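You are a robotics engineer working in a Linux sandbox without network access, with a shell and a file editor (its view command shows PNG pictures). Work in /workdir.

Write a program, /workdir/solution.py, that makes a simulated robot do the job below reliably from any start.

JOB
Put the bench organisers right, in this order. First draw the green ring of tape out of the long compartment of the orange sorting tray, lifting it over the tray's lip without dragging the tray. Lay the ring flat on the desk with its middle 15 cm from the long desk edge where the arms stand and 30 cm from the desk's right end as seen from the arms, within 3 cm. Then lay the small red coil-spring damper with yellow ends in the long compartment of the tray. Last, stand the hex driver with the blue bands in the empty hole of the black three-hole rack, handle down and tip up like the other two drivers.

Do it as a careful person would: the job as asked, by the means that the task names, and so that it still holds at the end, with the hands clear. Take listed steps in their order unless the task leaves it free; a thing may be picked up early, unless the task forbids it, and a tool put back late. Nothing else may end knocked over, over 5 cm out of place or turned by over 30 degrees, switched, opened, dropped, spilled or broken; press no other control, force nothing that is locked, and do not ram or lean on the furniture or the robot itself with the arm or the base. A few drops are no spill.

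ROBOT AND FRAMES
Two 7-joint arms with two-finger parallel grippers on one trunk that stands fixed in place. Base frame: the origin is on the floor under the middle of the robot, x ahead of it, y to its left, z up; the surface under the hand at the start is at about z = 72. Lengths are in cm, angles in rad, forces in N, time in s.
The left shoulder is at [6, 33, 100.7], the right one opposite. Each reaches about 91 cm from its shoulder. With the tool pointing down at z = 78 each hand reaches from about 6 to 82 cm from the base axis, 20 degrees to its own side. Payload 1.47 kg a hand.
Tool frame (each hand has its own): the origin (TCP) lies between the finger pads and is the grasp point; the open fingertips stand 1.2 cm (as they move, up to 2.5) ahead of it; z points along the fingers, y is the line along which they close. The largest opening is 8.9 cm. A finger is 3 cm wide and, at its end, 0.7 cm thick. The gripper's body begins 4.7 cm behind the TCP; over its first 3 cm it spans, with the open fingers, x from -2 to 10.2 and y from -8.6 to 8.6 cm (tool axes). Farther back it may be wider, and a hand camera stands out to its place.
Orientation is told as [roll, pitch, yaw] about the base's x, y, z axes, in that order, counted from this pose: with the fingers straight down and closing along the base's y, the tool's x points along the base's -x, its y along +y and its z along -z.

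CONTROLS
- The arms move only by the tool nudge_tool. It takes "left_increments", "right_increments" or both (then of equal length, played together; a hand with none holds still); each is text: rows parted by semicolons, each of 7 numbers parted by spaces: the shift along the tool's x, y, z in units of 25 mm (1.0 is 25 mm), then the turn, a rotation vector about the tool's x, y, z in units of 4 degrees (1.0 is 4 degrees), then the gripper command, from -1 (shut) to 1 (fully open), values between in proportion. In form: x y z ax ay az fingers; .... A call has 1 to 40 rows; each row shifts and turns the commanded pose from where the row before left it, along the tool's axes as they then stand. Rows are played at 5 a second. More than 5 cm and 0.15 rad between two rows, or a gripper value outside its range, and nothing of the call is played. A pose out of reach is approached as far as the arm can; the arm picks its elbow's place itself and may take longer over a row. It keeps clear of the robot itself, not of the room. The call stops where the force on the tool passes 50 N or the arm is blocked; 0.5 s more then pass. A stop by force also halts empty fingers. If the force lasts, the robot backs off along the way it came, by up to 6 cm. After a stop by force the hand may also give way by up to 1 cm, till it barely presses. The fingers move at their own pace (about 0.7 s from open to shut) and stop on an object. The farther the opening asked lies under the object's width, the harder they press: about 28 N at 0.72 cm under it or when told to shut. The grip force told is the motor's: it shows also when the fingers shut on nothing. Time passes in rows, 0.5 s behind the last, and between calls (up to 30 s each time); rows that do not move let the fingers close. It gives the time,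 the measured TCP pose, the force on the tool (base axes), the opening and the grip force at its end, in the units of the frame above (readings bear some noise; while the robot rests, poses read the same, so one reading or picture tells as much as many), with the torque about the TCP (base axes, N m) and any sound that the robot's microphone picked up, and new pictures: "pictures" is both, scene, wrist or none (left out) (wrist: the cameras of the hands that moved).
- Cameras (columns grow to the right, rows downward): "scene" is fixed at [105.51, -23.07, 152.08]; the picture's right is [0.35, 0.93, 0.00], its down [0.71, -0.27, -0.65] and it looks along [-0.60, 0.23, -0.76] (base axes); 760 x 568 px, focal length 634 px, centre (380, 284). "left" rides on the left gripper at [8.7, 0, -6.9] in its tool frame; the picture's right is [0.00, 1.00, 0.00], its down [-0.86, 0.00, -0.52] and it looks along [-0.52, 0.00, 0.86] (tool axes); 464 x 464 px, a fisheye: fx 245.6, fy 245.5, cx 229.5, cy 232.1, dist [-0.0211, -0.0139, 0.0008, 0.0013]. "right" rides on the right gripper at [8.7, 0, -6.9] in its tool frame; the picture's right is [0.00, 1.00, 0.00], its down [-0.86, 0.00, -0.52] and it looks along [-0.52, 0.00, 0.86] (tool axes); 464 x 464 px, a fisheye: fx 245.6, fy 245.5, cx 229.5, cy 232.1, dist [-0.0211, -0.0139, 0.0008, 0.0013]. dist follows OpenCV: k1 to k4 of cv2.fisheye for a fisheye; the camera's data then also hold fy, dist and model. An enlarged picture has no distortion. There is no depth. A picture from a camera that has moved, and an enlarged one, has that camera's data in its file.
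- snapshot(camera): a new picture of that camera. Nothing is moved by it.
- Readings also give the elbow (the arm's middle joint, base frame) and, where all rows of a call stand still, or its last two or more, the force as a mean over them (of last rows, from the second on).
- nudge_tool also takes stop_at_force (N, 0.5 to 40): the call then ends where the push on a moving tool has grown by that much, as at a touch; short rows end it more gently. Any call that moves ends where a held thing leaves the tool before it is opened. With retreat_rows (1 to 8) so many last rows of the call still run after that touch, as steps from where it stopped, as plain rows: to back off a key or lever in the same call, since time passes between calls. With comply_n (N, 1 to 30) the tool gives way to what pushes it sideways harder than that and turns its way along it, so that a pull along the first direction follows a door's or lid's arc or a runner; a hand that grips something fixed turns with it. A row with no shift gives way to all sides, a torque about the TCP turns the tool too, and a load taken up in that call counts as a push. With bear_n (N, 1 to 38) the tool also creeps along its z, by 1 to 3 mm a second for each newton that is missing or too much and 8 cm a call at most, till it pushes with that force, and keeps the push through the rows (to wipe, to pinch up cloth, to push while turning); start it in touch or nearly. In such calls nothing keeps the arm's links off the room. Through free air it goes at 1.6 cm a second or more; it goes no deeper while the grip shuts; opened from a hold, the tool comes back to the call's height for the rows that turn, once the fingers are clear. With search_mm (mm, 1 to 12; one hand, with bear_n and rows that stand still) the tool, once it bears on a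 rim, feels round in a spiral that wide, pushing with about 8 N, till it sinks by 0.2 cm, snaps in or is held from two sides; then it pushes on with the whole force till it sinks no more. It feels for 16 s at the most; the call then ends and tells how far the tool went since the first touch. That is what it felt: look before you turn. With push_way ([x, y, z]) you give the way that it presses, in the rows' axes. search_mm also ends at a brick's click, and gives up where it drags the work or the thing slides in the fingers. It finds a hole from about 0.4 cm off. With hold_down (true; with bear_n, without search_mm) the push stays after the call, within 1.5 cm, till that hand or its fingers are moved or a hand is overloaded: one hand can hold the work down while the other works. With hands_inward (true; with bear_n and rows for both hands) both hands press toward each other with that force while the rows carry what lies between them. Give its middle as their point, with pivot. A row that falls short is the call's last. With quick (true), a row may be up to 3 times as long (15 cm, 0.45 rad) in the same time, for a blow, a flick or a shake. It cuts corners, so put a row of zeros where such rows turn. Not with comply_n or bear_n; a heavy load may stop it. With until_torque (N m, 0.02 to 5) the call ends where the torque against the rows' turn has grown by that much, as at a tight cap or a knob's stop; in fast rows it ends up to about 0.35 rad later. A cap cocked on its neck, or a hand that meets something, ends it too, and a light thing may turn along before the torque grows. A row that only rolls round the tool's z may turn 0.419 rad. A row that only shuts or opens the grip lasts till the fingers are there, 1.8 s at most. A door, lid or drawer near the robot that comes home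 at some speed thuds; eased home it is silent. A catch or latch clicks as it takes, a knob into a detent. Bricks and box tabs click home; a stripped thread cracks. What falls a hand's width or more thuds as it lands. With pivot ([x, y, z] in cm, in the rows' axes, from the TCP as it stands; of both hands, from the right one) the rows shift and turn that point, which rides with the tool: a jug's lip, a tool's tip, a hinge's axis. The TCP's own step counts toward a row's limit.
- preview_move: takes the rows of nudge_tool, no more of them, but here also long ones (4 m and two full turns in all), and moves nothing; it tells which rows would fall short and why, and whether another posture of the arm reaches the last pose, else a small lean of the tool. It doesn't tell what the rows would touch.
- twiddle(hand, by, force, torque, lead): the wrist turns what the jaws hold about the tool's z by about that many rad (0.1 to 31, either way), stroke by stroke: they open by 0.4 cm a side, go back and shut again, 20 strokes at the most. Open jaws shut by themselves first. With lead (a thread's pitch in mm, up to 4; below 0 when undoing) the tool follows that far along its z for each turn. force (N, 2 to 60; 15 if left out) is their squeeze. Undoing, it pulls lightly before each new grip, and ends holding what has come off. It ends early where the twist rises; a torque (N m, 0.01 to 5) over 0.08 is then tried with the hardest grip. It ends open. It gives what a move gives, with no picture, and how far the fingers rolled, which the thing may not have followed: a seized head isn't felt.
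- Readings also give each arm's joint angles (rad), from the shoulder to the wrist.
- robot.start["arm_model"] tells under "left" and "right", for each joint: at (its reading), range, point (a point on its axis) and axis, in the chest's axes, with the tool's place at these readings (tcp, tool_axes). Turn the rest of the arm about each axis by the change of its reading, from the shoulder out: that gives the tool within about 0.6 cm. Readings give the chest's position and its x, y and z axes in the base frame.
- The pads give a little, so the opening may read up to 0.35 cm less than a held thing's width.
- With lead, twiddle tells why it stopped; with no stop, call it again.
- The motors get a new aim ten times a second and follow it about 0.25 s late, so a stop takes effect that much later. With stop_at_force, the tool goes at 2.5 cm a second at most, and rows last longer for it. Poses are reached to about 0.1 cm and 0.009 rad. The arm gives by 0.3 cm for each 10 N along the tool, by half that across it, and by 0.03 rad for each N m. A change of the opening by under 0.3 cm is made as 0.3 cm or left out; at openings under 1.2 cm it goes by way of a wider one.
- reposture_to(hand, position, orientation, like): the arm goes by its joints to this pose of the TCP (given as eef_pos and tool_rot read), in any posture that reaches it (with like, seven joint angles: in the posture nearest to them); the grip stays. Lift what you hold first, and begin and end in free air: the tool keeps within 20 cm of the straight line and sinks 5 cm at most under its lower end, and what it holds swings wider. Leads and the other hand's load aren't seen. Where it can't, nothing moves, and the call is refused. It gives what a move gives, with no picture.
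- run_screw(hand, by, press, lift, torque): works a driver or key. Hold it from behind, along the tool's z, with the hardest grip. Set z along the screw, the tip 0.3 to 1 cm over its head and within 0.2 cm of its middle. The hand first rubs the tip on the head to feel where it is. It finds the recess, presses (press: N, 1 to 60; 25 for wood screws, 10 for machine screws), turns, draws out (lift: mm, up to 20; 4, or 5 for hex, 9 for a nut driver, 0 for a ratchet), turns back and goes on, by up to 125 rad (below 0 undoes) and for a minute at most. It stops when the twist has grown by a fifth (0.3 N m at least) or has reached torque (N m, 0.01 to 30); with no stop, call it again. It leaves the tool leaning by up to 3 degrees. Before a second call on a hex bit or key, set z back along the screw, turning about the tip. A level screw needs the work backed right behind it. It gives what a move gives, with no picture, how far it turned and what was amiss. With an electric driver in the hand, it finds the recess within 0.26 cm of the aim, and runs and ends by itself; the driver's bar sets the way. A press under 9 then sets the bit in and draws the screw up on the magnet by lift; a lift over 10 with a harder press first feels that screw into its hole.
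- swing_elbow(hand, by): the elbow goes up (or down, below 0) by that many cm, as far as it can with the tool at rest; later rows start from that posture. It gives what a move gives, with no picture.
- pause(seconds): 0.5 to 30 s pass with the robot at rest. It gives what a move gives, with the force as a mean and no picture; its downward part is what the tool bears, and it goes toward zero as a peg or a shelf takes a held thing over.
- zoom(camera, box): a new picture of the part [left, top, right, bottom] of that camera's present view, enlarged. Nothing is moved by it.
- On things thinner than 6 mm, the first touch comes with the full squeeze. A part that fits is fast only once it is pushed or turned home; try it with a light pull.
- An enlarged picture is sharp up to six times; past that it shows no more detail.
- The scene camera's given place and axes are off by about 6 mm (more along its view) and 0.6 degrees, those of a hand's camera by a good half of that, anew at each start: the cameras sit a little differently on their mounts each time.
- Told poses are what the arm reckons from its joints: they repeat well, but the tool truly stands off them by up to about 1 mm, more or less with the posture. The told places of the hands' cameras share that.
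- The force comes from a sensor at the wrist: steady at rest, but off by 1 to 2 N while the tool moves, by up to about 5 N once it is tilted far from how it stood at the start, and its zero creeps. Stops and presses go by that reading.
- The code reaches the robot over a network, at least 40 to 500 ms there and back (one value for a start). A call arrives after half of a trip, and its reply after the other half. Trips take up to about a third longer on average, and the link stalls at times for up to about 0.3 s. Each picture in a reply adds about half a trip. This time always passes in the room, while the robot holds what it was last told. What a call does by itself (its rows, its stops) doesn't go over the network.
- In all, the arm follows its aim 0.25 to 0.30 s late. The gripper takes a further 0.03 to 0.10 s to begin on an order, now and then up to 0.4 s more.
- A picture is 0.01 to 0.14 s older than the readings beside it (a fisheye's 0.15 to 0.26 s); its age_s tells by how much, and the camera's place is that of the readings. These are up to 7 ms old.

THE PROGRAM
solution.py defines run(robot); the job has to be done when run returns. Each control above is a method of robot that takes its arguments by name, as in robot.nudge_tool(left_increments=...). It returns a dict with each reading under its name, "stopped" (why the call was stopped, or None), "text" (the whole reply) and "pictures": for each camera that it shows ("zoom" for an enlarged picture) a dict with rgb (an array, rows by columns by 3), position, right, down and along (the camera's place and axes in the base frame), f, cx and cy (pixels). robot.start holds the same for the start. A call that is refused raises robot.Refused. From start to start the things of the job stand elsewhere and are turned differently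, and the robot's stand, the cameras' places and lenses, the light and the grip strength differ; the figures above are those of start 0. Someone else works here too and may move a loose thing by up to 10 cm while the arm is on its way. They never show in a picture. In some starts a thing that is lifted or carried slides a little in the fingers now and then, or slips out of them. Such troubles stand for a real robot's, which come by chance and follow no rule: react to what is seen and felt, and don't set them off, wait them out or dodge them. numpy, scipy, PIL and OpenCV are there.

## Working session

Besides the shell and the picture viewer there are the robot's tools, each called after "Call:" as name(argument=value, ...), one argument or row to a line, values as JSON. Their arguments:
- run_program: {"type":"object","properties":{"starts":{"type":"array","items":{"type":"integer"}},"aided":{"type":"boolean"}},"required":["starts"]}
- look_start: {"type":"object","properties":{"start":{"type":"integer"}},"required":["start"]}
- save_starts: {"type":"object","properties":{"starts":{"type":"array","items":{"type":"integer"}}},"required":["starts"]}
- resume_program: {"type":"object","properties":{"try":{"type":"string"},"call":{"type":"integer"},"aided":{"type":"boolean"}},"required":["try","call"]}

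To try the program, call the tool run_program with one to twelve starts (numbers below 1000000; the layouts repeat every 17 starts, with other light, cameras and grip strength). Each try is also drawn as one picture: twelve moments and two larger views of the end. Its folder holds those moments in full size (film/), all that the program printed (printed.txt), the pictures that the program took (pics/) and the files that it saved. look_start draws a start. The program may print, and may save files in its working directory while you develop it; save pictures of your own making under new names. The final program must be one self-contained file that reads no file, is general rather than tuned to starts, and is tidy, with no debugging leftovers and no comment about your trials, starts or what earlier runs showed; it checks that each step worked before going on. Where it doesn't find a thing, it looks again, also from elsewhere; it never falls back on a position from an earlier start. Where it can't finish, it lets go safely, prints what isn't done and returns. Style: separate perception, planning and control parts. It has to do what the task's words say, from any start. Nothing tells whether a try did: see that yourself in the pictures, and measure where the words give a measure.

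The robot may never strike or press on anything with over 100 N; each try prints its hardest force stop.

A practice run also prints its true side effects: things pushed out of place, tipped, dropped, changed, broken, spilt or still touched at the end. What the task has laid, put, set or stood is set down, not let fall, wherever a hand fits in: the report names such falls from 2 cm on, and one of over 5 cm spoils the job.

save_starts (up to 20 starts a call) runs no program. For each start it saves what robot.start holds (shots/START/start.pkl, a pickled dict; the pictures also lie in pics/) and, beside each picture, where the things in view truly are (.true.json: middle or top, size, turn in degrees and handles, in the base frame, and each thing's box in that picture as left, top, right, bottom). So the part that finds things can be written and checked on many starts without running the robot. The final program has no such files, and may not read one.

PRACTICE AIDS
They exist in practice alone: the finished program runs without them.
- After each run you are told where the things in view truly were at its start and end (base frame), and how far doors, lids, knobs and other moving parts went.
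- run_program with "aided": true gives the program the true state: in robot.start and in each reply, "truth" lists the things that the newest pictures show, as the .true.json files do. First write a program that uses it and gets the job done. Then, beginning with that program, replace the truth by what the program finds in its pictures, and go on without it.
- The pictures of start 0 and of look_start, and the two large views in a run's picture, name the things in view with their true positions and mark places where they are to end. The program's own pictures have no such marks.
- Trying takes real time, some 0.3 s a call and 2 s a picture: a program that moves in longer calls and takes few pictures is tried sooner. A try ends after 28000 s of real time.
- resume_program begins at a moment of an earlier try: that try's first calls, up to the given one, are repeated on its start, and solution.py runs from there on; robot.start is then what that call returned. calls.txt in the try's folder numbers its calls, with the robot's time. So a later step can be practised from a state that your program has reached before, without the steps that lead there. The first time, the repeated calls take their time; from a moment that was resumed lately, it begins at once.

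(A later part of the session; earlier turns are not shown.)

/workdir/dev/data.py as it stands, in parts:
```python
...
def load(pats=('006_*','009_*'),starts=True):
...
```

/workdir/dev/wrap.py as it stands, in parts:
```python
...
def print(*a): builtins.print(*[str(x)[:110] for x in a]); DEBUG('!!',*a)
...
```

```bash
cd /workdir/dev; cat s3_control.py
```

```text
# ======================================================================================
# Control
# ======================================================================================

class Setback(Exception):
    """A step did not go as planned; it may be tried again."""


class Station:
    """The robot, its newest readings and its two arms."""

    def __init__(self, robot):
        self.robot = robot
        self.readings = dict(robot.start)
        self.arms = {side: Arm(self, side) for side in ("left", "right")}

    def call(self, control, **arguments):
        try:
            reply = getattr(self.robot, control)(**arguments)
        except self.robot.Refused as refusal:
            raise Setback(f"{control} was refused: {refusal}") from refusal
        self.readings.update(reply)
        return reply

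    def arm_near(self, point):
        return min(self.arms.values(), key=lambda arm: flat_distance(arm.model.shoulder, point))

    def rank(self, routes_for, grip, obstacles):
        """(cost, arm, route) of the routes that an arm could follow with the other out of its way, cheapest first."""
        for arm in self.arms.values():
            arm.rise()
        options = [(route.penalty + snagging(route.grasp, grip, obstacles), arm, route)
                   for arm in self.arms.values() for route in routes_for(arm.model.shoulder)]
        ranked = []
        for penalty, arm, route in sorted(options, key=itemgetter(0)):
            if ranked and penalty > ranked[0][0]:
                break
            plan = plan_route(arm.model, arm.joints, arm.other.model.base, high_above(arm.model, route.grasp),
                              route.legs, True)
            if plan:
                ranked = sorted([*ranked, (plan.cost + penalty, arm, route)], key=itemgetter(0))
        return ranked


class Arm:
    def __init__(self, station, side):
        start = station.robot.start
        self.station, self.side = station, side
        self.model = Kinematics(start["arm_model"][side], np.array(start["chest position"]), start["chest axes"])
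        self.aimed_yaw = 0.0
        self.aimed_opening = FULL_OPENING
        camera = Camera.of(start["pictures"][side])
        self.mount = replace(camera, position=(camera.position - self.pose.pos) @ self.axes,
                             axes=self.axes.T @ camera.axes)

    # ---- readings

    def _read(self, name):
        return np.array(self.station.readings[f"{self.side}_{name}"], float)

    @property
    def other(self):
        return self.station.arms["left" if self.side == "right" else "right"]

    @property
    def joints(self):
        return self._read("joint angles")

    @property
    def opening(self):
        return float(self._read("width"))

    @property
    def axes(self):
        return Rotation.from_euler("xyz", self._read("tool_rot")).as_matrix() @ FINGERS_DOWN

    @property
    def pose(self):
        axes = self.axes
        yaw = self.aimed_yaw + wrap(bearing(axes[:, 1]) - np.pi / 2 - self.aimed_yaw)
        return Pose(self._read("eef_pos"), yaw, np.arctan2(axes[2, 0], -axes[2, 2]), np.arcsin(axes[2, 1]))

    @property
    def camera(self):
        return replace(self.mount, position=self.pose.pos + self.axes @ self.mount.position,
                       axes=self.axes @ self.mount.axes)

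    @property
    def outline(self):
        return self.model.outline(self.joints)

    def holds(self, grip):
        return self.aimed_opening <= grip.squeeze and abs(self.opening - grip.width) < 0.5

    # ---- moves

    def _send(self, rows, **options):
        """Play rows of (shift, turn) in the tool's axes; returns why the arm was stopped, or None."""
        fingers = 2 * self.aimed_opening / FULL_OPENING - 1
        text = ";".join(" ".join(f"{value:.5f}" for value in (*(shift / 2.5), *(np.degrees(turn) / 4), fingers))
                        for shift, turn in rows)
        return self.station.call("nudge_tool", **{f"{self.side}_increments": text}, **options)["stopped"]

    def _play(self, steps, **options):
        pos, axes, rows = self.pose.pos, self.axes, []
        for step in steps:
            rows.append((axes.T @ (step.pos - pos), Rotation.from_matrix(axes.T @ step.axes).as_rotvec()))
            pos, axes = step.pos, step.axes
        for first in range(0, len(rows), 40):
            self.aimed_yaw = steps[first:first + 40][-1].yaw
            stopped = self._send(rows[first:first + 40], **options)
            if stopped:
                return stopped
        return None

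    def _check_arrival(self, goal, stopped):
        off = Rotation.from_matrix(self.axes.T @ goal.axes).magnitude()
        if stopped or np.linalg.norm(self.pose.pos - goal.pos) > 0.5 or off > 0.05:
            if not stopped or "blocked" in stopped:
                self.model.shunned.append(self.joints)
            raise Setback(stopped.split(";")[0] if stopped else f"the {self.side} arm fell short of its goal")

    def move(self, *poses, pace=3.0):
        """Go along straight lines through the poses, pace cm to a row."""
        steps = steps_along(self.pose, poses, pace, min(0.13, 0.06 * pace))
        self._check_arrival(poses[-1], self._play(steps))

    def feel(self, goal, force=3.5, pace=0.2):
        """Go slowly toward the goal until something is touched; tells whether it was."""
        stopped = self._play(self.pose.steps_to(goal, pace, 0.03), stop_at_force=force)
        if stopped and "force" in stopped:
            return True
        self._check_arrival(goal, stopped)
        return False

    def swing(self, goal, posture):
        """Go by the joints to a posture, in stretches short enough to keep to the planned way."""
        start = self.joints
        count = int(np.ceil(np.abs(posture - start).max() / 1.0))
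        for k in range(1, count + 1):
            joints = start + (posture - start) * k / count
            tcp, tool = (part[0] for part in self.model.forward(joints[None])[:2])
            if k == count:
                tcp, tool = goal.pos, goal.axes
            angles = Rotation.from_matrix(tool @ FINGERS_DOWN).as_euler("xyz")
            try:
                stopped = self.station.call("reposture_to", hand=self.side, position=tcp.tolist(),
                                            orientation=angles.tolist(), like=joints.tolist())["stopped"]
            except Setback:
                self.model.shunned.append(posture)
                raise
            if stopped:
                break
        self.aimed_yaw = goal.yaw
        self._check_arrival(goal, stopped)

    def run(self, steps, pace=3.0):
        """Play the steps of a plan."""
        waiting = []
        for pose, posture in steps:
            if posture is None:
                waiting.append(pose)
                continue
            if waiting:
                self.move(*waiting, pace=pace)
                waiting = []
            self.swing(pose, posture)
        if waiting:
            self.move(*waiting, pace=pace)

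    def set_fingers(self, opening):
        self.aimed_opening = opening
        self._send([(np.zeros(3), np.zeros(3))])

    def shift(self, way, pace=2.0):
        """Move by a vector from wherever the tool is, without turning it; returns why it was stopped."""
        count = int(np.clip(np.ceil(np.linalg.norm(way) / pace), 1, 40))
        return self._send([(self.axes.T @ way / count, np.zeros(3))] * count)

    def plan(self, legs, start=None):
        """A plan for the legs: from where the arm is, or with a swing to the start first."""
        return plan_route(self.model, self.joints, self.other.outline, start or self.pose, legs, start is not None)

    def carry(self, legs, count=1):
        """Follow the first of the legs, in a posture that suits the rest as well."""
        plan = self.plan(legs)
        if plan is None:
            raise Setback(f"the {self.side} arm has no posture for the way ahead")
        self.run(plan.up_to(legs[count - 1][0]), pace=2.0)

    def rise(self):
        """Go straight up from the work, then on to travel height."""
        if self.pose.pos[2] < CLEAR_Z - 0.5:
            self.shift((CLEAR_Z - self.pose.pos[2]) * UP)
        if self.pose.pos[2] < TRAVEL_Z - 0.5:
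            self.shift(high_above(self.model, self.pose).pos - self.pose.pos)
        if self.pose.pos[2] < TRAVEL_Z - 3.0:
            raise Setback(f"the {self.side} arm could not rise")

    def travel(self, pose, make_way=True):
        """Go to a pose high over the desk; the other arm makes way if need be."""
        if np.linalg.norm(self.pose.pos - pose.pos) < 1.0 and np.abs(wrap(self.pose.angles - pose.angles)).max() < 0.05:
            return
        self.rise()
        plan = self.plan([], pose)
        if make_way and (plan is None or least_gap(self.other.outline, pose.pos[None, None]) < 28.0):
            self.other.park()
            plan = self.plan([], pose)
        if plan is None:
            raise Setback(f"the {self.side} arm has no free way")
        self.run(plan.steps)

    def park(self):
        side = np.sign(self.model.shoulder[1])
        self.travel(Pose(self.model.shoulder + [26.0, 22.0 * side, 3.0], 0.8 * side), make_way=False)

    # ---- its camera

    def snapshot(self):
        return View(self.station.call("snapshot", camera=self.side)["pictures"][self.side])

    def look(self, point, radius):
        """An enlarged view of a ball, or the whole view if the ball lies outside it."""
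        box = self.camera.box_around(point, radius)
        if box is None:
            return self.snapshot()
        return View(self.station.call("zoom", camera=self.side, box=box)["pictures"]["zoom"])

    def views_of_driver(self, seat):
        """Views of the held driver's shaft and of its handle, in the tool's frame."""
        handle = np.array([seat[0], 0.0, seat[1]]) - 3.6 * np.array([np.cos(seat[2]), 0.0, np.sin(seat[2])])
        views = [self.snapshot(), self.look(self.pose.pos + self.axes @ handle, 4.5)]
        for view in views:
            view.camera = replace(view.camera, position=self.mount.position, axes=self.mount.axes)
        return views
```

```bash
cd /workdir/dev; sed -n 1,330p s4_job.py
```

```text
# ======================================================================================
# Looking round
# ======================================================================================

WORK_AREA, WORK_REACH = np.array([50.0, 0.0, DESK_Z]), 75.0
VANTAGE_Z = 109.0
VANTAGES = [np.array([x, side * y, VANTAGE_Z]) for x, y in ((35, 20), (55, 32), (38, 60), (58, 8)) for side in (1, -1)]


class Lookout:
    """Keeps track of the things, and moves the hands' cameras to see them."""

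    def __init__(self, station):
        self.station = station
        self.sightings, self.first_seen = {}, {}
        self.fresh = set()      # the things that nothing has disturbed since they were seen
        self.strayed = set()    # the things that got out of the fingers, and may lie on top of something

    def spot(self, arm, kind, near, reach, view=None):
        """Look for a thing from where the arm is, enlarging what is unclear; None if it is not seen."""
        self.fresh.discard(kind)
        for seen in find(view or arm.snapshot(), kind, near, reach)[:3]:
            if kind.sure / 4 < seen.score < kind.sure:
                seen = recognise(arm.look(seen.pos, kind.radius), kind, seen.pos, 3.0)
            if seen and seen.score >= kind.sure:
                return self._note(kind, seen)
        return None

    def inspect(self, arm, kind, expected):
        """A close look at a thing that is about to be grasped."""
        self.fresh.discard(kind)
        seen = find_close(arm.snapshot(), kind, expected.pos, 4.0, (0.0, 1.4, 2.4) if kind in self.strayed else (0.0,))
        if seen and seen.score > 0.7 * kind.sure and flat_distance(seen.pos, expected.pos) < 2.5:
            if abs(wrap(seen.yaw - expected.yaw, kind.period)) < 0.3:
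                return self._note(kind, seen)
        raise Setback(f"the {kind.name} is not where it was seen")

    def _note(self, kind, seen):
        """Of the turns at which the thing looks alike, keep the one it had; the tape marks the tray's long side."""
        if kind in self.sightings:
            before = self.sightings[kind].yaw
        else:
            before = bearing(self.sightings[TAPE].pos - seen.pos) if kind is TRAY else seen.yaw
        self.sightings[kind] = replace(seen, yaw=before + wrap(seen.yaw - before, kind.period))
        self.first_seen.setdefault(kind, self.sightings[kind])
        self.fresh.add(kind)
        return self.sightings[kind]

    def _scan(self, arm, kind, view):
        if kind is not TRAY:
            return self.spot(arm, kind, WORK_AREA, WORK_REACH, view)
        clue = self.sightings.get(TRAY) or self.sightings.get(TAPE)
        return clue and self.spot(arm, kind, clue.pos, 14.0, view)

    def views(self, near=None):
        """(arm, view) from one vantage after another: first over the point, if one is given, then farther off."""
        places = VANTAGES if near is None else [near, *sorted(VANTAGES, key=lambda place: flat_distance(place, near))]
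        for place in places:
            arm = self.station.arm_near(place)
            try:
                arm.travel(high_above(arm.model, Pose(place, 0.0)).at(VANTAGE_Z) if place is near else Pose(place, 0.0))
            except Setback as setback:
                print(f"Passing over a vantage: {setback}")
                continue
            yield arm, arm.snapshot()

    def survey(self):
        """Find the desk's edges, and note the things that show on the way."""
        views = []
        for arm, view in self.views():
            views.append(view)
            for kind in (TAPE, TRAY, DAMPER, DRIVER, HOLE):
                if kind not in self.fresh:
                    self._scan(arm, kind, view)
            desk = len(views) > 1 and TAPE in self.fresh and find_desk(views, self.sightings[TAPE].pos)
            if desk:
                return desk
        raise Setback("the tape, or the edges of the desk that it lies on, were not found")

    def locate(self, kind):
        """Where a thing is: as last seen if that still holds, else by looking for it."""
        if kind not in self.fresh:
            last = self.sightings.get(kind)
            if not any(self._scan(arm, kind, view) for arm, view in self.views(last and last.pos)):
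                raise Setback(f"the {kind.name} was not found")
        return self.sightings[kind]

    def measure_hole(self):
        """The hole from straight above, twice, with the hand half a turn apart: the camera's own offset cancels."""
        hole = self.locate(HOLE)
        arm, squares = self.station.arm_near(hole.pos), []
        for flip in (0.0, np.pi):
            yaw = hole.yaw + flip
            arm.travel(Pose(at_height(hole.pos + CAMERA_IN_TOOL[0] * heading(yaw), TRAVEL_Z), yaw))
            seen = self.spot(arm, HOLE, hole.pos, 12.0)
            if seen is None or flat_distance(seen.pos, hole.pos) > 2.0 or abs(seen.yaw - hole.yaw) > 0.3:
                raise Setback("the rack's empty hole is not where it was seen")
            squares.append(fit(arm.look(seen.pos, 3.5), match_square, seen.pos, seen.yaw, 0.01))
            hole = seen
        return replace(hole, pos=np.mean([square.pos for square in squares], axis=0),
                       yaw=np.mean([square.yaw for square in squares]))


# ======================================================================================
# The job
# ======================================================================================

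ATTEMPTS = 12
TAPE_TOLERANCE = 1.7
EASY_COST = 1.5          # of a route; over this, the driver is first laid where it is handier
POKES = [(0.0, 0.0), (0.3, 0.0), (-0.3, 0.0), (0.0, 0.3), (0.0, -0.3), (0.6, 0.0), (-0.6, 0.0)]


@dataclass(frozen=True, eq=False)
class Hold:
    """A thing in the fingers, and how it lay when it was grasped."""
    arm: Arm
    kind: Kind
    route: Route
    grasp: Pose
    seen: Sighting


class Job:
    def __init__(self, robot):
        self.station = Station(robot)
        self.lookout = Lookout(self.station)
        self.tape_goal = None
        self.hold = None
        self.misses = 0                 # failed grasps in a row
        self.snags = []                 # where the fingertips were when those grasps met something
        self.hole = None
        self.arm_at_rack = None         # the arm that has brought the driver over the hole

    # ---- taking and laying

    def rank(self, kind, routes_for):
        """The ways to take a thing, cheapest first, minding the laid tape and whatever the fingers have met."""
        obstacles = [(tip, 0.0) for tip in self.snags]
        if kind is not TAPE:
            obstacles.append((self.lookout.sightings[TAPE].pos, TAPE_RADIUS))
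        return self.station.rank(routes_for, GRIPS[kind], obstacles)

    def _approach(self, ranked, opening):
        """Bring the best arm over the thing; after misses in a row, other routes get their turn."""
        first = self.misses // 2 % max(len(ranked), 1)
        for _, arm, route in ranked[first:] + ranked[:first]:
            arm.other.park()
            plan = arm.plan(route.legs, high_above(arm.model, route.grasp))
            if plan:
                arm.aimed_opening = opening
                arm.run(plan.up_to(route.hover))
                return arm, route
        raise Setback("neither arm has a way to do it")

    def take(self, kind, ranked):
        """Grasp a thing, once two looks in a row show it at the same place."""
        planned, grip = self.lookout.sightings[kind], GRIPS[kind]
        arm, route = self._approach(ranked, grip.approach)
        self.misses += 1
        seen = self.lookout.inspect(arm, kind, planned)
        for _ in range(4):
            arm.move(re_aimed(route.grasp, planned, seen).moved(2.6 * UP), pace=2.0)
            before, seen = seen, self.lookout.inspect(arm, kind, planned)
            if flat_distance(seen.pos, before.pos) < 0.35 and abs(seen.yaw - before.yaw) < 0.08:
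                break
        else:
            raise Setback(f"the {kind.name} does not lie still")
        self.lookout.fresh.discard(kind)
        grasp = re_aimed(route.grasp, planned, seen)
        arm.move(grasp.moved(2.4 * UP), pace=1.0)
        if arm.feel(grasp.moved(-0.7 * is_raised(seen, kind) * UP)) and arm.pose.pos[2] > grasp.pos[2] + 0.6:
            self.snags += list(fingertips(grasp, grip.approach).mean(axis=0))
            lies_on_it = is_raised(seen, kind) or (kind in self.lookout.strayed and self.misses > 4)
            if not lies_on_it:
                raise Setback("the fingers came down on something")
            seen = replace(seen, pos=seen.pos + (arm.pose.pos[2] - grasp.pos[2]) * UP)
        arm.set_fingers(grip.squeeze)
        self.hold = Hold(arm, kind, route, arm.pose, seen)
        self._check_hold()
        self.misses, self.snags = 0, []

    def _check_hold(self):
        if not self.hold.arm.holds(GRIPS[self.hold.kind]):
            raise Setback(f"the {self.hold.kind.name} is not in the fingers")

    def lift(self):
        self.hold.arm.move(self.hold.grasp.at(CARRY_Z), pace=1.0)
        self._check_hold()

    def carry_to(self, place):
        self.hold.arm.carry(laying_legs(self.hold.grasp, re_aimed(self.hold.grasp, self.hold.seen, place)), 2)
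        self._check_hold()

    def lay(self, place, leeway):
        """Feel down to the place and let go, unless the thing meets something more than the leeway above it."""
        arm, kind, end = self.hold.arm, self.hold.kind, re_aimed(self.hold.grasp, self.hold.seen, place)
        arm.move(end.at(CARRY_Z), pace=1.0)
        if not arm.feel(end.moved(-1.2 * UP)) or arm.pose.pos[2] > end.pos[2] + leeway:
            raise Setback(f"the {kind.name} did not come to rest at the expected height")
        self.let_go()
        arm.move(arm.pose.at(CLEAR_Z), pace=1.5)
        self.lookout.spot(arm, kind, place.pos, 14.0)

    def let_go(self):
        self.hold.arm.set_fingers(GRIPS[self.hold.kind].release)
        self.hold = None

    def put_back(self):
        """Bring the held thing down where it was taken or, failing that, under the hand."""
        arm, grasp = self.hold.arm, self.hold.grasp
        upright = max(0.0, np.sin(arm.pose.pitch - grasp.pitch))
        try:
            arm.shift(max(0.0, CARRY_Z + upright * DRIVER_LENGTH / 2 - arm.pose.pos[2]) * UP)
            if upright > 0.9:
                arm.shift(BACK_OUT * heading(arm.pose.yaw))
            arm.carry(laying_legs(grasp, grasp))
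        except Setback as setback:
            print(f"Setting it down on the spot: {setback}")
        if arm.holds(GRIPS[self.hold.kind]):
            arm.feel(arm.pose.at(grasp.pos[2] - 1.2))

    def recover(self):
        """After a setback: empty the fingers without a fall, and get both hands up."""
        try:
            if self.hold and self.hold.arm.holds(GRIPS[self.hold.kind]):
                self.put_back()
            elif self.hold:
                self.lookout.strayed.add(self.hold.kind)
        except Setback as setback:
            print(f"While setting it down: {setback}")
        try:
            if self.hold:
                self.let_go()
            for arm in self.station.arms.values():
                arm.rise()
                arm.set_fingers(FULL_OPENING)
        except Setback as setback:
            print(f"While raising the hands: {setback}")

    # ---- the tape

    def tape_is_laid(self):
        if self.tape_goal is None:
            self.tape_goal = self.lookout.survey().point(TAPE_FROM_EDGE, TAPE_FROM_END)
        return flat_distance(self.lookout.locate(TAPE).pos, self.tape_goal) < TAPE_TOLERANCE

    def lay_tape(self):
        tray, tape = self.lookout.locate(TRAY), self.lookout.locate(TAPE)
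        self.lookout.fresh.discard(TRAY)
        self.take(TAPE, self.rank(TAPE, lambda shoulder: tape_routes(tape, tray, self.tape_goal)))
        place = tape_place(self.hold.seen, self.tape_goal)
        self.lift()
        self.carry_to(place)
        self.lay(place, 2.0)

    # ---- the damper

    def damper_is_laid(self):
        tray, damper = self.lookout.locate(TRAY), self.lookout.locate(DAMPER)
        return all(in_bay(damper.pos + end * heading(damper.yaw), tray) for end in (DAMPER_END, -DAMPER_END))

    def lay_damper(self):
        tray, damper = self.lookout.locate(TRAY), self.lookout.locate(DAMPER)
        self.lookout.fresh.discard(TRAY)
        self.take(DAMPER, self.rank(DAMPER, lambda shoulder: damper_routes(damper, tray, shoulder)))
        arm = self.hold.arm
        self.lift()
        self.carry_to(damper_place(self.hold.seen, tray))
        tray = self.lookout.spot(arm, TRAY, tray.pos, 14.0)
        if tray is None:
            raise Setback("the tray is not where it was seen")
        self.lay(damper_place(self.hold.seen, tray), 1.3)

    # ---- the driver

    def driver_is_stood(self):
        if self.arm_at_rack is None:
            return False

        def shows_it(arm):
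            view = arm.look(self.hole.pos + 7.0 * UP, 9.0)
            DEBUG("stood", fit(view, match_stood_driver, self.hole.pos, self.hole.yaw, 0.0).score)
            return fit(view, match_stood_driver, self.hole.pos, self.hole.yaw, 0.0).score > 0.5

        from_above = islice(self.lookout.views(self.hole.pos), 3)
        return shows_it(self.arm_at_rack) or any(shows_it(arm) for arm, _ in from_above)

    def stand_driver(self):
        """Stand it in the hole; a driver that lies awkwardly is only laid handier, for the next attempt."""
        self.arm_at_rack = None
        if self.hole is None or HOLE not in self.lookout.fresh:
            self.hole = self.lookout.measure_hole()
        hole, driver = self.hole, self.lookout.locate(DRIVER)
        ranked = self.rank(DRIVER, lambda shoulder: standing_routes(driver, hole, shoulder))
        place = handy_place(driver, self.lookout.first_seen[DRIVER], self.station.arm_near(hole.pos).model.shoulder)
        at_place = flat_distance(driver.pos, place.pos) < 1.5 and abs(driver.yaw - place.yaw) < 0.2
        by_the_rack = flat_distance(driver.pos, hole.pos) < DRIVER_LENGTH
        awkward = not at_place and (by_the_rack or not ranked or ranked[0][0] > EASY_COST)
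        if awkward:
            ranked = self.rank(DRIVER, lambda shoulder: relaying_routes(driver, place, hole, shoulder))
        self.take(DRIVER, ranked)
        if by_the_rack:
            self.lookout.fresh.discard(HOLE)        # the grasp may have shifted the rack
        if awkward or is_raised(self.hold.seen, DRIVER):
            self.lift()
            self.carry_to(place)
            self.lay(place, 2.0)
        else:
            self.insert_driver()

    def insert_driver(self):
        """Turn the held driver upright and feel it into the hole, watching how it sits in the fingers."""
        arm, hole, yaw = self.hold.arm, self.hole, self.hold.route.last.yaw
        seat = driver_seat(self.hold.grasp, self.hold.seen)
        profile = driver_profile(arm.views_of_driver(seat), seat)[0]

        def end_pose():
            self._check_hold()
            now, likeness = follow_seat(profile, arm.views_of_driver(seat), seat)
            DEBUG("seat", seat, now, likeness)
            if likeness < 0.7 or now[2] > -0.1:
                raise Setback("the driver has shifted too far in the fingers")
            return driver_end(now, hole, yaw)

        self.lift()
        arm.carry(standing_legs(driver_end(seat, hole, yaw)))
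        self.lookout.fresh.discard(HOLE)
        rack = fit(arm.snapshot(), match_neighbours, hole.pos, hole.yaw, 0.0)
        DEBUG("rack check", rack.score, rack.pos - hole.pos)
```

```bash
cd /workdir/dev; sed -n 330,400p s4_job.py; cat s1a_camera.py s1b_things.py; cat wrap.py; cat brief.sh lib.py
```

```text
        DEBUG("rack check", rack.score, rack.pos - hole.pos)
        if rack.score < 0.25:
            raise Setback("the rack is not where it was seen")
        self.arm_at_rack = arm
        arm.carry(standing_legs(end_pose())[1:])
        for ahead, aside in POKES:
            end = end_pose().moved(ahead * heading(yaw) + aside * heading(yaw + np.pi / 2))
            over = end.moved((RACK_HEIGHT + 0.6) * UP)
            arm.move(over, pace=1.0)
            arm.feel(end.moved(-1.2 * UP), pace=0.3)
            DEBUG("poke", ahead, aside, arm.pose.pos - end.pos)
            if arm.pose.pos[2] < end.pos[2] + 1.4:
                break
            arm.move(over, pace=1.0)
        else:
            raise Setback("the driver does not go into the hole")
        self._check_hold()
        self.let_go()
        arm.shift(-BACK_OUT * arm.axes[:, 2], pace=1.0)

    # ---- all of it

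    def achieve(self, is_done, do):
        """Work at a step until a look shows that it is done; tells whether it is."""
        for attempt in range(ATTEMPTS + 1):
            try:
                if is_done():
                    return True
                if attempt < ATTEMPTS:
                    do()
            except Setback as setback:
                print(f"Setback: {setback}")
                self.recover()
        return False

    def work(self):
        """Do the steps in their order, then look over the first two again; returns those that are not done."""
        steps = [("lay the tape ring on the desk", self.tape_is_laid, self.lay_tape),
                 ("lay the damper in the tray", self.damper_is_laid, self.lay_damper),
                 ("stand the driver in the rack", self.driver_is_stood, self.stand_driver)]
        for k, (_, is_done, do) in enumerate(steps):
            if not self.achieve(is_done, do):
                return [name for name, _, _ in steps[k:]]
        self.lookout.fresh.clear()
        return [name for name, is_done, do in steps[:2] if not self.achieve(is_done, do)]

    def withdraw(self):
        self.recover()
        for arm in self.station.arms.values():
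            try:
                arm.park()
            except Setback as setback:
                print(f"The {arm.side} hand stays raised where it is: {setback}")


def run(robot):
    job = Job(robot)
    try:
        undone = job.work()
    finally:
        job.withdraw()
    print("Not done: " + "; ".join(undone) if undone else "All three steps are done.")
# ======================================================================================
# Perception: cameras and pictures
# ======================================================================================

@dataclass(frozen=True, eq=False)
class Camera:
    position: np.ndarray
    axes: np.ndarray          # columns: the picture's right, its down, and the line of sight
    focal: np.ndarray
    centre: np.ndarray
    size: tuple               # columns, rows
    fisheye: object           # the fisheye's coefficients, or None

    @classmethod
    def of(cls, picture):
        axes = np.column_stack([picture[key] for key in ("right", "down", "along")])
        return cls(np.array(picture["position"], float), Rotation.from_matrix(axes).as_matrix(),
                   np.array([picture["f"], picture.get("fy", picture["f"])], float),
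                   np.array([picture["cx"], picture["cy"]], float), picture["rgb"].shape[1::-1],
                   np.array(picture["dist"], float) if picture.get("model") == "fisheye" else None)

    def project(self, points):
        """Pixels of points (..., 3); what lies behind the camera lands far outside the picture."""
        local = (np.asarray(points, float) - self.position) @ self.axes
        depth = np.maximum(local[..., 2:], 1e-3)
        plane = local[..., :2] / depth
        if self.fisheye is not None:
            radius = np.linalg.norm(plane, axis=-1, keepdims=True) + 1e-9
            angle = np.arctan(radius)
            plane = plane / radius * angle * np.polyval([*self.fisheye[::-1], 1.0], angle ** 2)
        return np.where(local[..., 2:] > 1e-3, np.clip(plane * self.focal + self.centre, -1e4, 1e4), -1e4)

    def box_around(self, point, radius):
        """The part of the picture that shows a ball, for a zoom; None if it is out of view."""
        pixel = self.project(point)
        if np.any(pixel < 0) or np.any(pixel > self.size):
            return None
        span = radius * self.focal[0] / np.linalg.norm(point - self.position) / min(self.size)
        half = np.clip(span, 1 / 12, 0.35) * np.array(self.size)
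        middle = np.clip(pixel, half, self.size - half)
        return [int(round(v)) for v in (*(middle - half), *(middle + half))]


GRID = 0.25              # spacing of the level grids on which pictures are searched
COLOURS = {"red": (355, 24, 0.45), "orange": (28, 22, 0.45), "yellow": (60, 22, 0.45),     # hue, spread, saturation
           "green": (130, 58, 0.3), "blue": (212, 32, 0.45)}


def ramp(value, low, high):
    return np.clip((value - low) / (high - low), 0.0, 1.0)


class View:
    """A picture as layers: one for each colour (0 to 1), "copper" for a bright orange, and "dark" and "warm" (logs)."""

    def __init__(self, picture):
        self.camera = Camera.of(picture)
        rgb = cv2.GaussianBlur(picture["rgb"].astype(np.float32), (0, 0), 0.7)
        top = rgb.max(axis=2)
        greyish = rgb[(top - rgb.min(axis=2) < 0.3 * top) & (top > 20) & (top < 220)]
        if len(greyish) > 1000:
            rgb /= np.median(greyish / greyish.mean(axis=1, keepdims=True), axis=0)
        hue, saturation, value = cv2.split(cv2.cvtColor(rgb, cv2.COLOR_RGB2HSV))
        saturation = saturation * value / (value + 15)
        self.layers = {name: ramp(saturation, 0.08, full) * ramp(np.abs(wrap(hue - middle, 360)), spread, spread / 2)
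                       for name, (middle, spread, full) in COLOURS.items()}
        self.layers["dark"] = np.log(263 / (rgb.mean(axis=2) + 8))
        self.layers["warm"] = np.log((rgb[..., 0] + 20) / (rgb[..., 2] + 20))
        self.layers["copper"] = np.minimum(rgb[..., 0] - rgb[..., 1], 2 * (rgb[..., 1] - rgb[..., 2])) / 60

    def sample(self, layer, points):
        """The layer's values at points (rows, columns, 3)."""
        pixels = self.camera.project(points).astype(np.float32)
        border = cv2.BORDER_REPLICATE if layer == "dark" else cv2.BORDER_CONSTANT
        return np.concatenate([cv2.remap(self.layers[layer], part, None, cv2.INTER_LINEAR, borderMode=border)
                               for part in np.split(pixels, range(30000, len(pixels), 30000))])

    def spots(self, layer, area, size, count):
        """The points of a level grid where a spot of about this size stands out in the layer, the clearest first."""
        plan, blur = self.sample(layer, area), 0.3 * size / GRID
        relief = cv2.GaussianBlur(plan, (0, 0), blur) - cv2.GaussianBlur(plan, (0, 0), 2.5 * blur)
        peak = (relief > 0.01) & (relief >= cv2.dilate(relief, np.ones((7, 7))))
        return area[peak][np.argsort(-relief[peak])[:count]]


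def lattice(xs, ys, z=0.0):
    """Points (len(xs), len(ys), 3) on a level grid."""
    return np.stack(np.meshgrid(np.array(xs, float), np.array(ys, float), [z], indexing="ij"), axis=-1)[:, :, 0]


# ======================================================================================
# Perception: finding the things
# ======================================================================================

@dataclass(frozen=True, eq=False)
class Sighting:
    pos: np.ndarray
    yaw: float
    score: float


class Guesses:
    """Many guesses (x, y, yaw) at a thing's place, for reading a view at the thing's own points."""

    def __init__(self, view, places, z):
        self.view = view
        self.origin = np.c_[places[:, :2], np.full(len(places), z)][:, None]
        self.ahead = np.c_[np.cos(places[:, 2]), np.sin(places[:, 2]), np.zeros(len(places))][:, None]
        self.left = np.cross(UP, self.ahead)

    def read(self, layer, points, radius=0.0):
        """Values (guess, point). With a radius, the points lie on the seen side of a lying cylinder."""
        along, across, up = np.reshape(points, (-1, 3)).T[..., None]
        world = self.origin + along * self.ahead + across * self.left + up * UP
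        if radius:
            toward = self.view.camera.position - self.origin
            toward -= self.ahead * np.sum(toward * self.ahead, axis=-1, keepdims=True)
            world += radius * toward / np.linalg.norm(toward, axis=-1, keepdims=True)
        return self.view.sample(layer, world)

    def mean(self, layer, points, radius=0.0):
        return self.read(layer, points, radius).mean(axis=1)


def all_of(*cues):
    """High only where every cue is."""
    return np.prod(np.clip(cues, 1e-4, None), axis=0) ** (1 / len(cues))


def circle(radius, count=20):
    return radius * np.array([heading(angle) for angle in np.arange(count) * 2 * np.pi / count])


def sides(length, width, count):
    """Points (4, count, 3) along the sides of a rectangle, short of its corners."""
    run = np.linspace(-0.38, 0.38, count)
    return np.array([lattice([sign * length / 2], run * width)[0] for sign in (1, -1)]
                    + [lattice(run * length, [sign * width / 2])[:, 0] for sign in (1, -1)])


def match_tape(at):
    """A green ring round a core that is not green."""
    ring = at.read("green", circle(TAPE_CORE_RADIUS + 0.15)) + at.read("green", circle(TAPE_RADIUS - 0.3))
    quarters = (ring / 2 - at.read("green", circle(TAPE_CORE_RADIUS - 0.15))).reshape(len(ring), 4, -1).mean(axis=2)
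    return all_of(*quarters.T) - at.mean("green", circle(1.0, 6))


def match_tray(at):
    """Orange up to the outline of a box, and not beyond it."""
    def orange(margin):
        rim = sides(TRAY_LENGTH + 2 * margin, TRAY_WIDTH + 2 * margin, 6)
        return np.minimum(at.read("orange", rim), at.read("orange", rim - TRAY_HEIGHT * UP))
    step = (orange(-0.2) + orange(-0.8) - orange(0.2) - orange(0.8)) / 2
    return np.clip(step.reshape(len(step), 4, -1).mean(axis=2), 0.0, None).mean(axis=1)


def match_damper(at):
    """Two yellow ends with a red coil between them."""
    across = [-0.45, 0.0, 0.45]
    ends = [at.mean("yellow", lattice([sign * DAMPER_END], across), 0.4)
            - at.mean("yellow", lattice([sign * DAMPER_END], [-1.0, 1.0]), 0.4)
            - at.mean("yellow", lattice([sign * (DAMPER_END - 1.1), sign * (DAMPER_END + 1.1)], [0.0]), 0.4)
            for sign in (1, -1)]
    coil = np.linspace(-1.6, 1.6, 12)
    red = at.mean("red", lattice(coil, across), 0.4) - at.mean("red", lattice(coil[::2], [-1.1, 1.1]), 0.4)
    return all_of(*ends, 2 * red)


def match_driver(at):
    """Blue bands at both ends of a handle, and a thin copper shaft ahead of it."""
    bands = [at.mean("blue", lattice(np.add(middle, [-spread, 0, spread]), [-0.5, 0.0, 0.5]), 0.6)
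             - at.mean("blue", lattice([middle], [-1.2, 1.2]), 0.6)
             - at.mean("blue", lattice([middle - 1.4, middle + 1.4], [0.0]), 0.6) / 2
             for middle, spread in ((DRIVER_TOP_BAND, 0.15), (DRIVER_END_BANDS, 0.45))]
    shaft = [at.mean("orange", lattice(run, [-0.06, 0.06])) - at.mean("orange", lattice(run, [-0.5, 0.5]))
             for run in np.linspace(DRIVER_SHAFT + 0.3, DRIVER_LENGTH / 2 - 0.3, 8).reshape(2, -1)]
    return all_of(*bands, *shaft)


def match_square(at):
    """A dark square, the size of a hole of the rack, in an even and lighter frame."""
    step = sum(sign * at.read("dark", sides(HOLE_SIZE + margin, HOLE_SIZE + margin, 6))
               for sign, margin in ((-1, 0.2), (-1, 0.6), (1, -0.2), (1, -0.6))) / 2
    contrast = all_of(*step.reshape(len(step), 4, -1).mean(axis=2).T)
    unevenness = at.read("dark", sides(HOLE_SIZE + 0.9, HOLE_SIZE + 0.9, 4)).std(axis=1)
    return contrast / (contrast + 0.2 + 2 * unevenness)


def match_standing(at, colour, place):
    """The copper shaft of a driver that stands in the rack; with a colour, also its top band."""
    def ridge(layer, up, inner, outer):
        middle = np.array([place, 0.0, up])
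        return at.read(layer, middle + circle(inner, 6)).max(axis=1) - at.mean(layer, middle + circle(outer, 6))
    shaft = np.mean([ridge("orange", STANDING_BAND + up, 0.15, 0.8) for up in (3.5, 5.0, 6.5)], axis=0)
    return all_of(shaft, ridge(colour, STANDING_BAND, 0.7, 1.9)) if colour else shaft


def match_neighbours(at):
    """Two drivers, one of them red-banded, that stand in line with a hole."""
    return np.max([all_of(match_standing(at, "red", red * HOLE_PITCH), match_standing(at, None, other * HOLE_PITCH))
                   for red, other in ((1, 2), (2, 1), (1, -1))], axis=0)


def match_empty_hole(at):
    return all_of(match_square(at), match_neighbours(at))


def match_stood_driver(at):
    return match_standing(at, "blue", 0.0)


@dataclass(frozen=True)
class Kind:
    """How a thing is recognised."""
    name: str
    match: object       # scores guesses at its place
    z: float            # height of its origin
    radius: float       # of a ball that holds it
    layer: str          # the layer in which it shows as spots
    spot_size: float
    spots: tuple        # where they lie along its axis
    turns: int          # directions to try
    period: float       # the turn after which it looks the same
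    sure: float         # the score that a close view of it reaches


ROUND = 1e-9            # the period of a thing that looks the same at any turn
TAPE = Kind("green tape ring", match_tape, DESK_Z + TRAY_FLOOR / 2 + TAPE_HEIGHT, 6.0,
            "green", 1.0, (2.55,), 36, ROUND, 0.35)
TRAY = Kind("orange tray", match_tray, DESK_Z + TRAY_HEIGHT, 13.0,
            "orange", 1.0, (0.0, 3.5, 7.0), 36, np.pi, 0.48)
DAMPER = Kind("red damper", match_damper, DESK_Z + DAMPER_RADIUS, 6.0,
              "yellow", 1.0, (DAMPER_END,), 36, np.pi, 0.45)
DRIVER = Kind("blue-banded driver", match_driver, DESK_Z + DRIVER_RADIUS, 12.0,
              "blue", 1.0, (DRIVER_TOP_BAND, DRIVER_END_BANDS), 120, 2 * np.pi, 0.38)
HOLE = Kind("rack's empty hole", match_empty_hole, DESK_Z + RACK_HEIGHT, 12.0,
            "dark", HOLE_SIZE, (0.0,), 120, 2 * np.pi, 0.55)


def climb(score, start, steps, rounds):
    """The best point near the start, by grids of five steps a side that shrink round the best so far."""
    offsets = np.stack(np.meshgrid(*[np.arange(-2, 3)] * len(start)), axis=-1).reshape(-1, len(start))
    offsets = offsets[np.argsort(np.abs(offsets).sum(axis=1))] * steps
    for k in range(rounds):
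        points = start + offsets * 0.6 ** k
        scores = score(points)
        start = points[np.argmax(scores)]
    return start, float(scores.max())


def fit(view, match, pos, yaw, turn):
    """The best match within about a centimetre of a place; turn is the first step in yaw."""
    best, score = climb(lambda places: match(Guesses(view, places, pos[2])),
                        np.array([pos[0], pos[1], yaw]), np.array([0.25, 0.25, turn]), 7)
    return Sighting(at_height(best, pos[2]), best[2], score)


def find(view, kind, near, reach):
    """Places within reach of a point where the view shows something like the thing, the likeliest first."""
    span = np.arange(-reach - kind.radius, reach + kind.radius, GRID)
    spots = view.spots(kind.layer, lattice(near[0] + span, near[1] + span, kind.z), kind.spot_size, 120)
    places = np.array([(*(spot - along * heading(yaw))[:2], yaw) for spot in spots for along in kind.spots
                       for yaw in np.arange(kind.turns) * 2 * np.pi / kind.turns]).reshape(-1, 3)
    places = places[np.linalg.norm(places[:, :2] - near[:2], axis=1) < reach]
    if len(places):
        places = places[np.argsort(-kind.match(Guesses(view, places, kind.z)))]
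    sightings = []
    while len(places) and len(sightings) < 6:
        sightings.append(fit(view, kind.match, at_height(places[0], kind.z), places[0, 2], 3.0 / kind.turns))
        places = places[np.linalg.norm(places[:, :2] - places[0, :2], axis=1) > 1.5]
    return sorted(sightings, key=lambda seen: -seen.score)


def find_close(view, kind, near, reach, rises):
    """The likeliest sighting in a close view, whose scale tells roughly by which of the rises the thing lies higher."""
    eye, heights = view.camera.position, kind.z + np.array(rises)
    clues = [seen for z in heights for seen in find(view, replace(kind, z=z), near, reach)[:1]]
    sightings = [fit(view, kind.match, eye + (clue.pos - eye) * (z - eye[2]) / (clue.pos[2] - eye[2]), clue.yaw, 0.02)
                 for z in heights for clue in clues]
    return max(sightings, key=lambda seen: seen.score / (1.05 if is_raised(seen, kind) else 1.0), default=None)


def is_raised(seen, kind):
    return seen.pos[2] > kind.z + 0.5


def recognise(view, kind, near, reach):
    """The thing, where the view surely shows it within reach of a point; else None."""
    return next((seen for seen in find(view, kind, near, reach) if seen.score >= kind.sure), None)




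# ---------------- development logging ----------------
import pickle,builtins,sys,time
LOG=open('log.txt','w'); np.set_printoptions(precision=2,suppress=True,linewidth=200)
def DEBUG(*a): builtins.print('  ',*[round(float(x),3) if isinstance(x,float) else x for x in a],file=LOG,flush=True)
def print(*a): builtins.print(*[str(x)[:110] for x in a]); DEBUG('!!',*a)
T={}; SH=[]; REL={}; ST=[]
def tc(n): t=T[n]; return np.array(t.get('centre',t.get('top')),float)
TN={TAPE:'insulating tape',DAMPER:'spare damper',DRIVER:'blue banded hex driver',HOLE:'left rack hole',TRAY:'comp'}
def stack():
    f=sys._getframe(2); o=[]
    while f and f.f_code.co_name!='work':
        if f.f_code.co_name[0] not in '_<' and f.f_code.co_name not in('achieve','call','dspot','run','drk','dmh','dsv','dinspect'): o.append(f.f_code.co_name)
        f=f.f_back
    return '/'.join(o[::-1][:5])
_call=Station.call
def call(st,control,**a):
    r=_call(st,control,**a); tag=stack()
    h=a.get('hand') or ('left' if 'left_increments' in a else 'right' if 'right_increments' in a else None)
    if h: builtins.print(control[:3],h[0],np.round(r[h+'_eef_pos'],1),np.round(r[h+'_joint angles'],1),r[h+'_width'],r['t'],tag,(r['stopped'] or '')[:150],file=LOG,flush=True)
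    note(st,r,tag)
    return r
Station.call=call
def note(st,r,tag):
    for t in r.get('truth',[]):
        n=t['name']
        if n=='sorting tray' and 'top' in t: n='comp'
        o=T.get(n); T[n]=t
        c=lambda t:np.array(t.get('centre',t.get('top')))
        if not o or 'moves' in t or n in ('wheel nut','ball bearing','rod end'): continue
        held=[a for a in st.arms.values() if np.linalg.norm(a.pose.pos-c(t))<5 and a.aimed_opening<a.opening-0.5]
        if held and any(k in n for k in ['tape','damper','blue']):
            a=held[0]; rel=a.axes.T@(c(t)-a.pose.pos)
            if n not in REL or np.abs(REL[n]-rel).max()>0.2: DEBUG('*held',n,rel,t.get('yaw'),t.get('tilt'),a.opening,r.get('t')); REL[n]=rel
        elif np.abs(c(o)-c(t)).max()>0.25: DEBUG('*moved',n,c(o),o.get('yaw'),'->',c(t),t.get('yaw'),t.get('tilt'),tag,r.get('t'))
    for c,p in r.get('pictures',{}).items():
        SH.append(dict(cam=c,pic=p,truth=dict(T),tag=tag,tools={h:(a.pose.pos,a.axes,a.opening) for h,a in st.arms.items()}))
_spot=Lookout.spot
def dspot(self,arm,kind,near,reach,view=None):
    s=_spot(self,arm,kind,near,reach,view)
    e=s and TN[kind] in T and ((bay_of(s) if kind is TRAY else s.pos)-tc(TN[kind]))[:2]
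    DEBUG('spot',len(SH)-1,kind.name,*((s.score,s.pos[:2],round(np.degrees(s.yaw),1),'err',e) if s else ('NONE',))); return s
Lookout.spot=dspot
_in=Lookout.inspect
def dinspect(self,arm,kind,e):
    s=_in(self,arm,kind,e); DEBUG('insp',len(SH)-1,kind.name,s.score,s.pos,round(np.degrees(s.yaw),1),'err',TN[kind] in T and (s.pos-tc(TN[kind]))[:2]); return s
Lookout.inspect=dinspect
_mh=Lookout.measure_hole
def dmh(self):
    h=_mh(self); DEBUG('hole',h.pos,np.degrees(h.yaw),'err',TN[HOLE] in T and (h.pos-tc(TN[HOLE]))[:2]); return h
Lookout.measure_hole=dmh
_sv=Lookout.survey
def dsv(self):
    d=_sv(self); g=d.point(15,30)
    if 'desk front' in T:
        y=np.radians(T['desk front']['yaw'])+np.pi/2; DEBUG('goal',g,'err',g-(tc('desk front')+heading(y)-48*heading(y+np.pi/2)))
    else: DEBUG('goal',g)
    return d
Lookout.survey=dsv
_rk=Station.rank
def drk(self,*f):
    t=time.process_time(); r=_rk(self,*f); DEBUG('rank',len(r),[(round(float(c),2),a.side[0],round(float(q.penalty),2)) for c,a,q in r[:4]],time.process_time()-t); return r
Station.rank=drk
_run=run
def run(robot):
    try:
        note(Station(robot),robot.start,'start'); _run(robot)
    finally: pickle.dump(SH,open('shots.pkl','wb'))
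#!/bin/bash
# brief.sh run-glob [pattern]
cd /workdir/runs; for d in $1; do echo "== $d"; grep -v "^nud\|^rep" $d/log.txt | grep -E "${2:-!!|\*moved|rank|seat|poke|stood|rack check|goal|hole \[}" | cut -c1-150; done
import sys,time; sys.path.insert(0,'/workdir/dev')
from data import *
def DEBUG(*a): print(*a)
exec(''.join(open(f'/workdir/dev/{n}.py').read()+'\n' for n in ['s0_head','s1a_camera','s1b_things','s1c_desk','s2_planning','s3_control','s4_job']))
np.set_printoptions(precision=2,suppress=True,linewidth=200)
def shots(r): return pickle.load(open('/workdir/runs/'+r.replace('.','_start')+'/shots.pkl','rb'))
```

```bash
cd /workdir; cp -r dev dev_bak4; ls runs | tail -20; ls runs/024*/pics | head -20; grep -h "set_fingers" runs/02[134]*/log.txt | grep take | awk '{print $(NF-2), $NF}' | sort | uniq -c | sort -k3,3 -k2,2n | head -70
```

```text
021_start500123
022_start500123
023_start0
023_start1
023_start2
023_start3
023_start4
023_start5
023_start6
023_start7
023_start8
023_start9
024_start13
024_start15
024_start3
024_start5
024_start6
024_start7
024_start8
024_start9
runs/024_start13/pics:
000_left.json
000_left.png
000_right.json
000_right.png
000_scene.json
000_scene.png
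003_left.json
003_left.png
004_zoom.json
004_zoom.png
005_zoom.json
005_zoom.png
006_zoom.json
006_zoom.png
008_zoom.json
008_zoom.png
011_right.json
011_right.png
012_zoom.json
      1 0 105.1
      1 None 105.1
      1 0 123.5
      1 None 123.5
      1 0 139.7
      1 None 139.7
      1 0 149.7
      1 0 156.7
      1 None 156.7
      1 0 186.3
      1 None 186.3
      1 0 265.4
      1 90 265.4
      1 0 291.9
      1 None 291.9
      1 0 303.0
      1 None 303.0
      1 0 326.0
      1 11 326.0
      1 90 326.0
      1 0 390.5
      1 0 398.5
      1 None 398.5
      1 45 398.5
      1 0 84.3
      1 None 84.3
      1 0 89.9
      1 None 89.9
      2 0.0 lay_damper/take/set_fingers
      1 1.2 lay_damper/take/set_fingers
      1 1.32 lay_damper/take/set_fingers
     11 1.34 lay_damper/take/set_fingers
      3 1.35 lay_damper/take/set_fingers
     24 1.36 lay_damper/take/set_fingers
     12 1.37 lay_damper/take/set_fingers
      2 1.4 lay_damper/take/set_fingers
      2 1.41 lay_damper/take/set_fingers
      1 6.05 lay_tape/take/set_fingers
      1 6.15 lay_tape/take/set_fingers
      6 6.19 lay_tape/take/set_fingers
      9 6.2 lay_tape/take/set_fingers
      7 6.21 lay_tape/take/set_fingers
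      1 6.46 lay_tape/take/set_fingers
      1 6.47 lay_tape/take/set_fingers
      2 6.48 lay_tape/take/set_fingers
      4 0.0 stand_driver/take/set_fingers
     10 1.63 stand_driver/take/set_fingers
      6 1.64 stand_driver/take/set_fingers
      7 1.65 stand_driver/take/set_fingers
      1 1.67 stand_driver/take/set_fingers
```

```bash
cd /workdir; grep -h "take/set_fingers" runs/0[01]*/log.txt | awk '{print $(NF-2), $NF}' | sort | uniq -c | sort -k3,3 -k2,2n | awk '{printf "%s:%s(%s) ", substr($3,1,10),$2,$1}'; echo; cat dev/tile.py dev/show.py; python3 -c "
import json,glob
f=sorted(glob.glob('shots/0/*true.json')+glob.glob('shots/0/pics/*true.json'))
print(f)
for t in json.load(open(f[-1])): 
    print({k:v for k,v in t.items() if k!='box'}) if isinstance(t,dict) else print(t)
" | cut -c1-220 | head -50
```

```text
430.6:None(1) 430.6:0(3) 430.6:5(1) lay_damper:1.09(1) lay_damper:1.22(1) lay_damper:1.29(2) lay_damper:1.34(2) lay_damper:1.35(2) lay_damper:1.36(8) lay_damper:1.37(5) lay_damper:1.39(1) lay_damper:1.4(1) lay_tape/t:6.19(8) lay_tape/t:6.2(5) lay_tape/t:6.21(5) lay_tape/t:6.22(1) stand_driv:1.6(1) stand_driv:1.63(2) stand_driv:1.64(4) stand_driv:1.65(1) stand_driv:1.63(8) stand_driv:1.64(13) stand_driv:1.65(8) 
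import sys,cv2,numpy as np
def tile(ims,cols,out,scale=1,labels=None):
    ims=[cv2.imread(i) if isinstance(i,str) else i for i in ims]
    h=max(i.shape[0] for i in ims); w=max(i.shape[1] for i in ims)
    rows=(len(ims)+cols-1)//cols
    o=np.zeros((rows*h,cols*w,3),np.uint8)
    for k,i in enumerate(ims):
        i=i.copy()
        if i.ndim==2: i=cv2.cvtColor(i,cv2.COLOR_GRAY2BGR)
        if labels: cv2.putText(i,str(labels[k]),(5,20),0,0.6,(0,255,255),2)
        o[k//cols*h:k//cols*h+i.shape[0],k%cols*w:k%cols*w+i.shape[1]]=i
    if scale!=1: o=cv2.resize(o,None,fx=scale,fy=scale,interpolation=cv2.INTER_AREA if scale<1 else cv2.INTER_CUBIC)
    cv2.imwrite(out,o)
import sys,pickle; sys.path.insert(0,'/workdir/dev')
from tile import tile
ims=[];lab=[]
for a in sys.argv[2:]:
    r,ks=a.split(':'); S=pickle.load(open('/workdir/runs/'+r.replace('.','_start')+'/shots.pkl','rb'))
    for k in ks.split(','): ims.append(S[int(k)]['pic']['rgb'][...,::-1].copy()); lab.append(f'{r}:{k}')
tile(ims,int(sys.argv[1]),'/workdir/view/a.jpg',min(1,1400/464/int(sys.argv[1])),lab)
['shots/0/pics/000_left.true.json', 'shots/0/pics/000_right.true.json', 'shots/0/pics/000_scene.true.json']
time_s
things
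```

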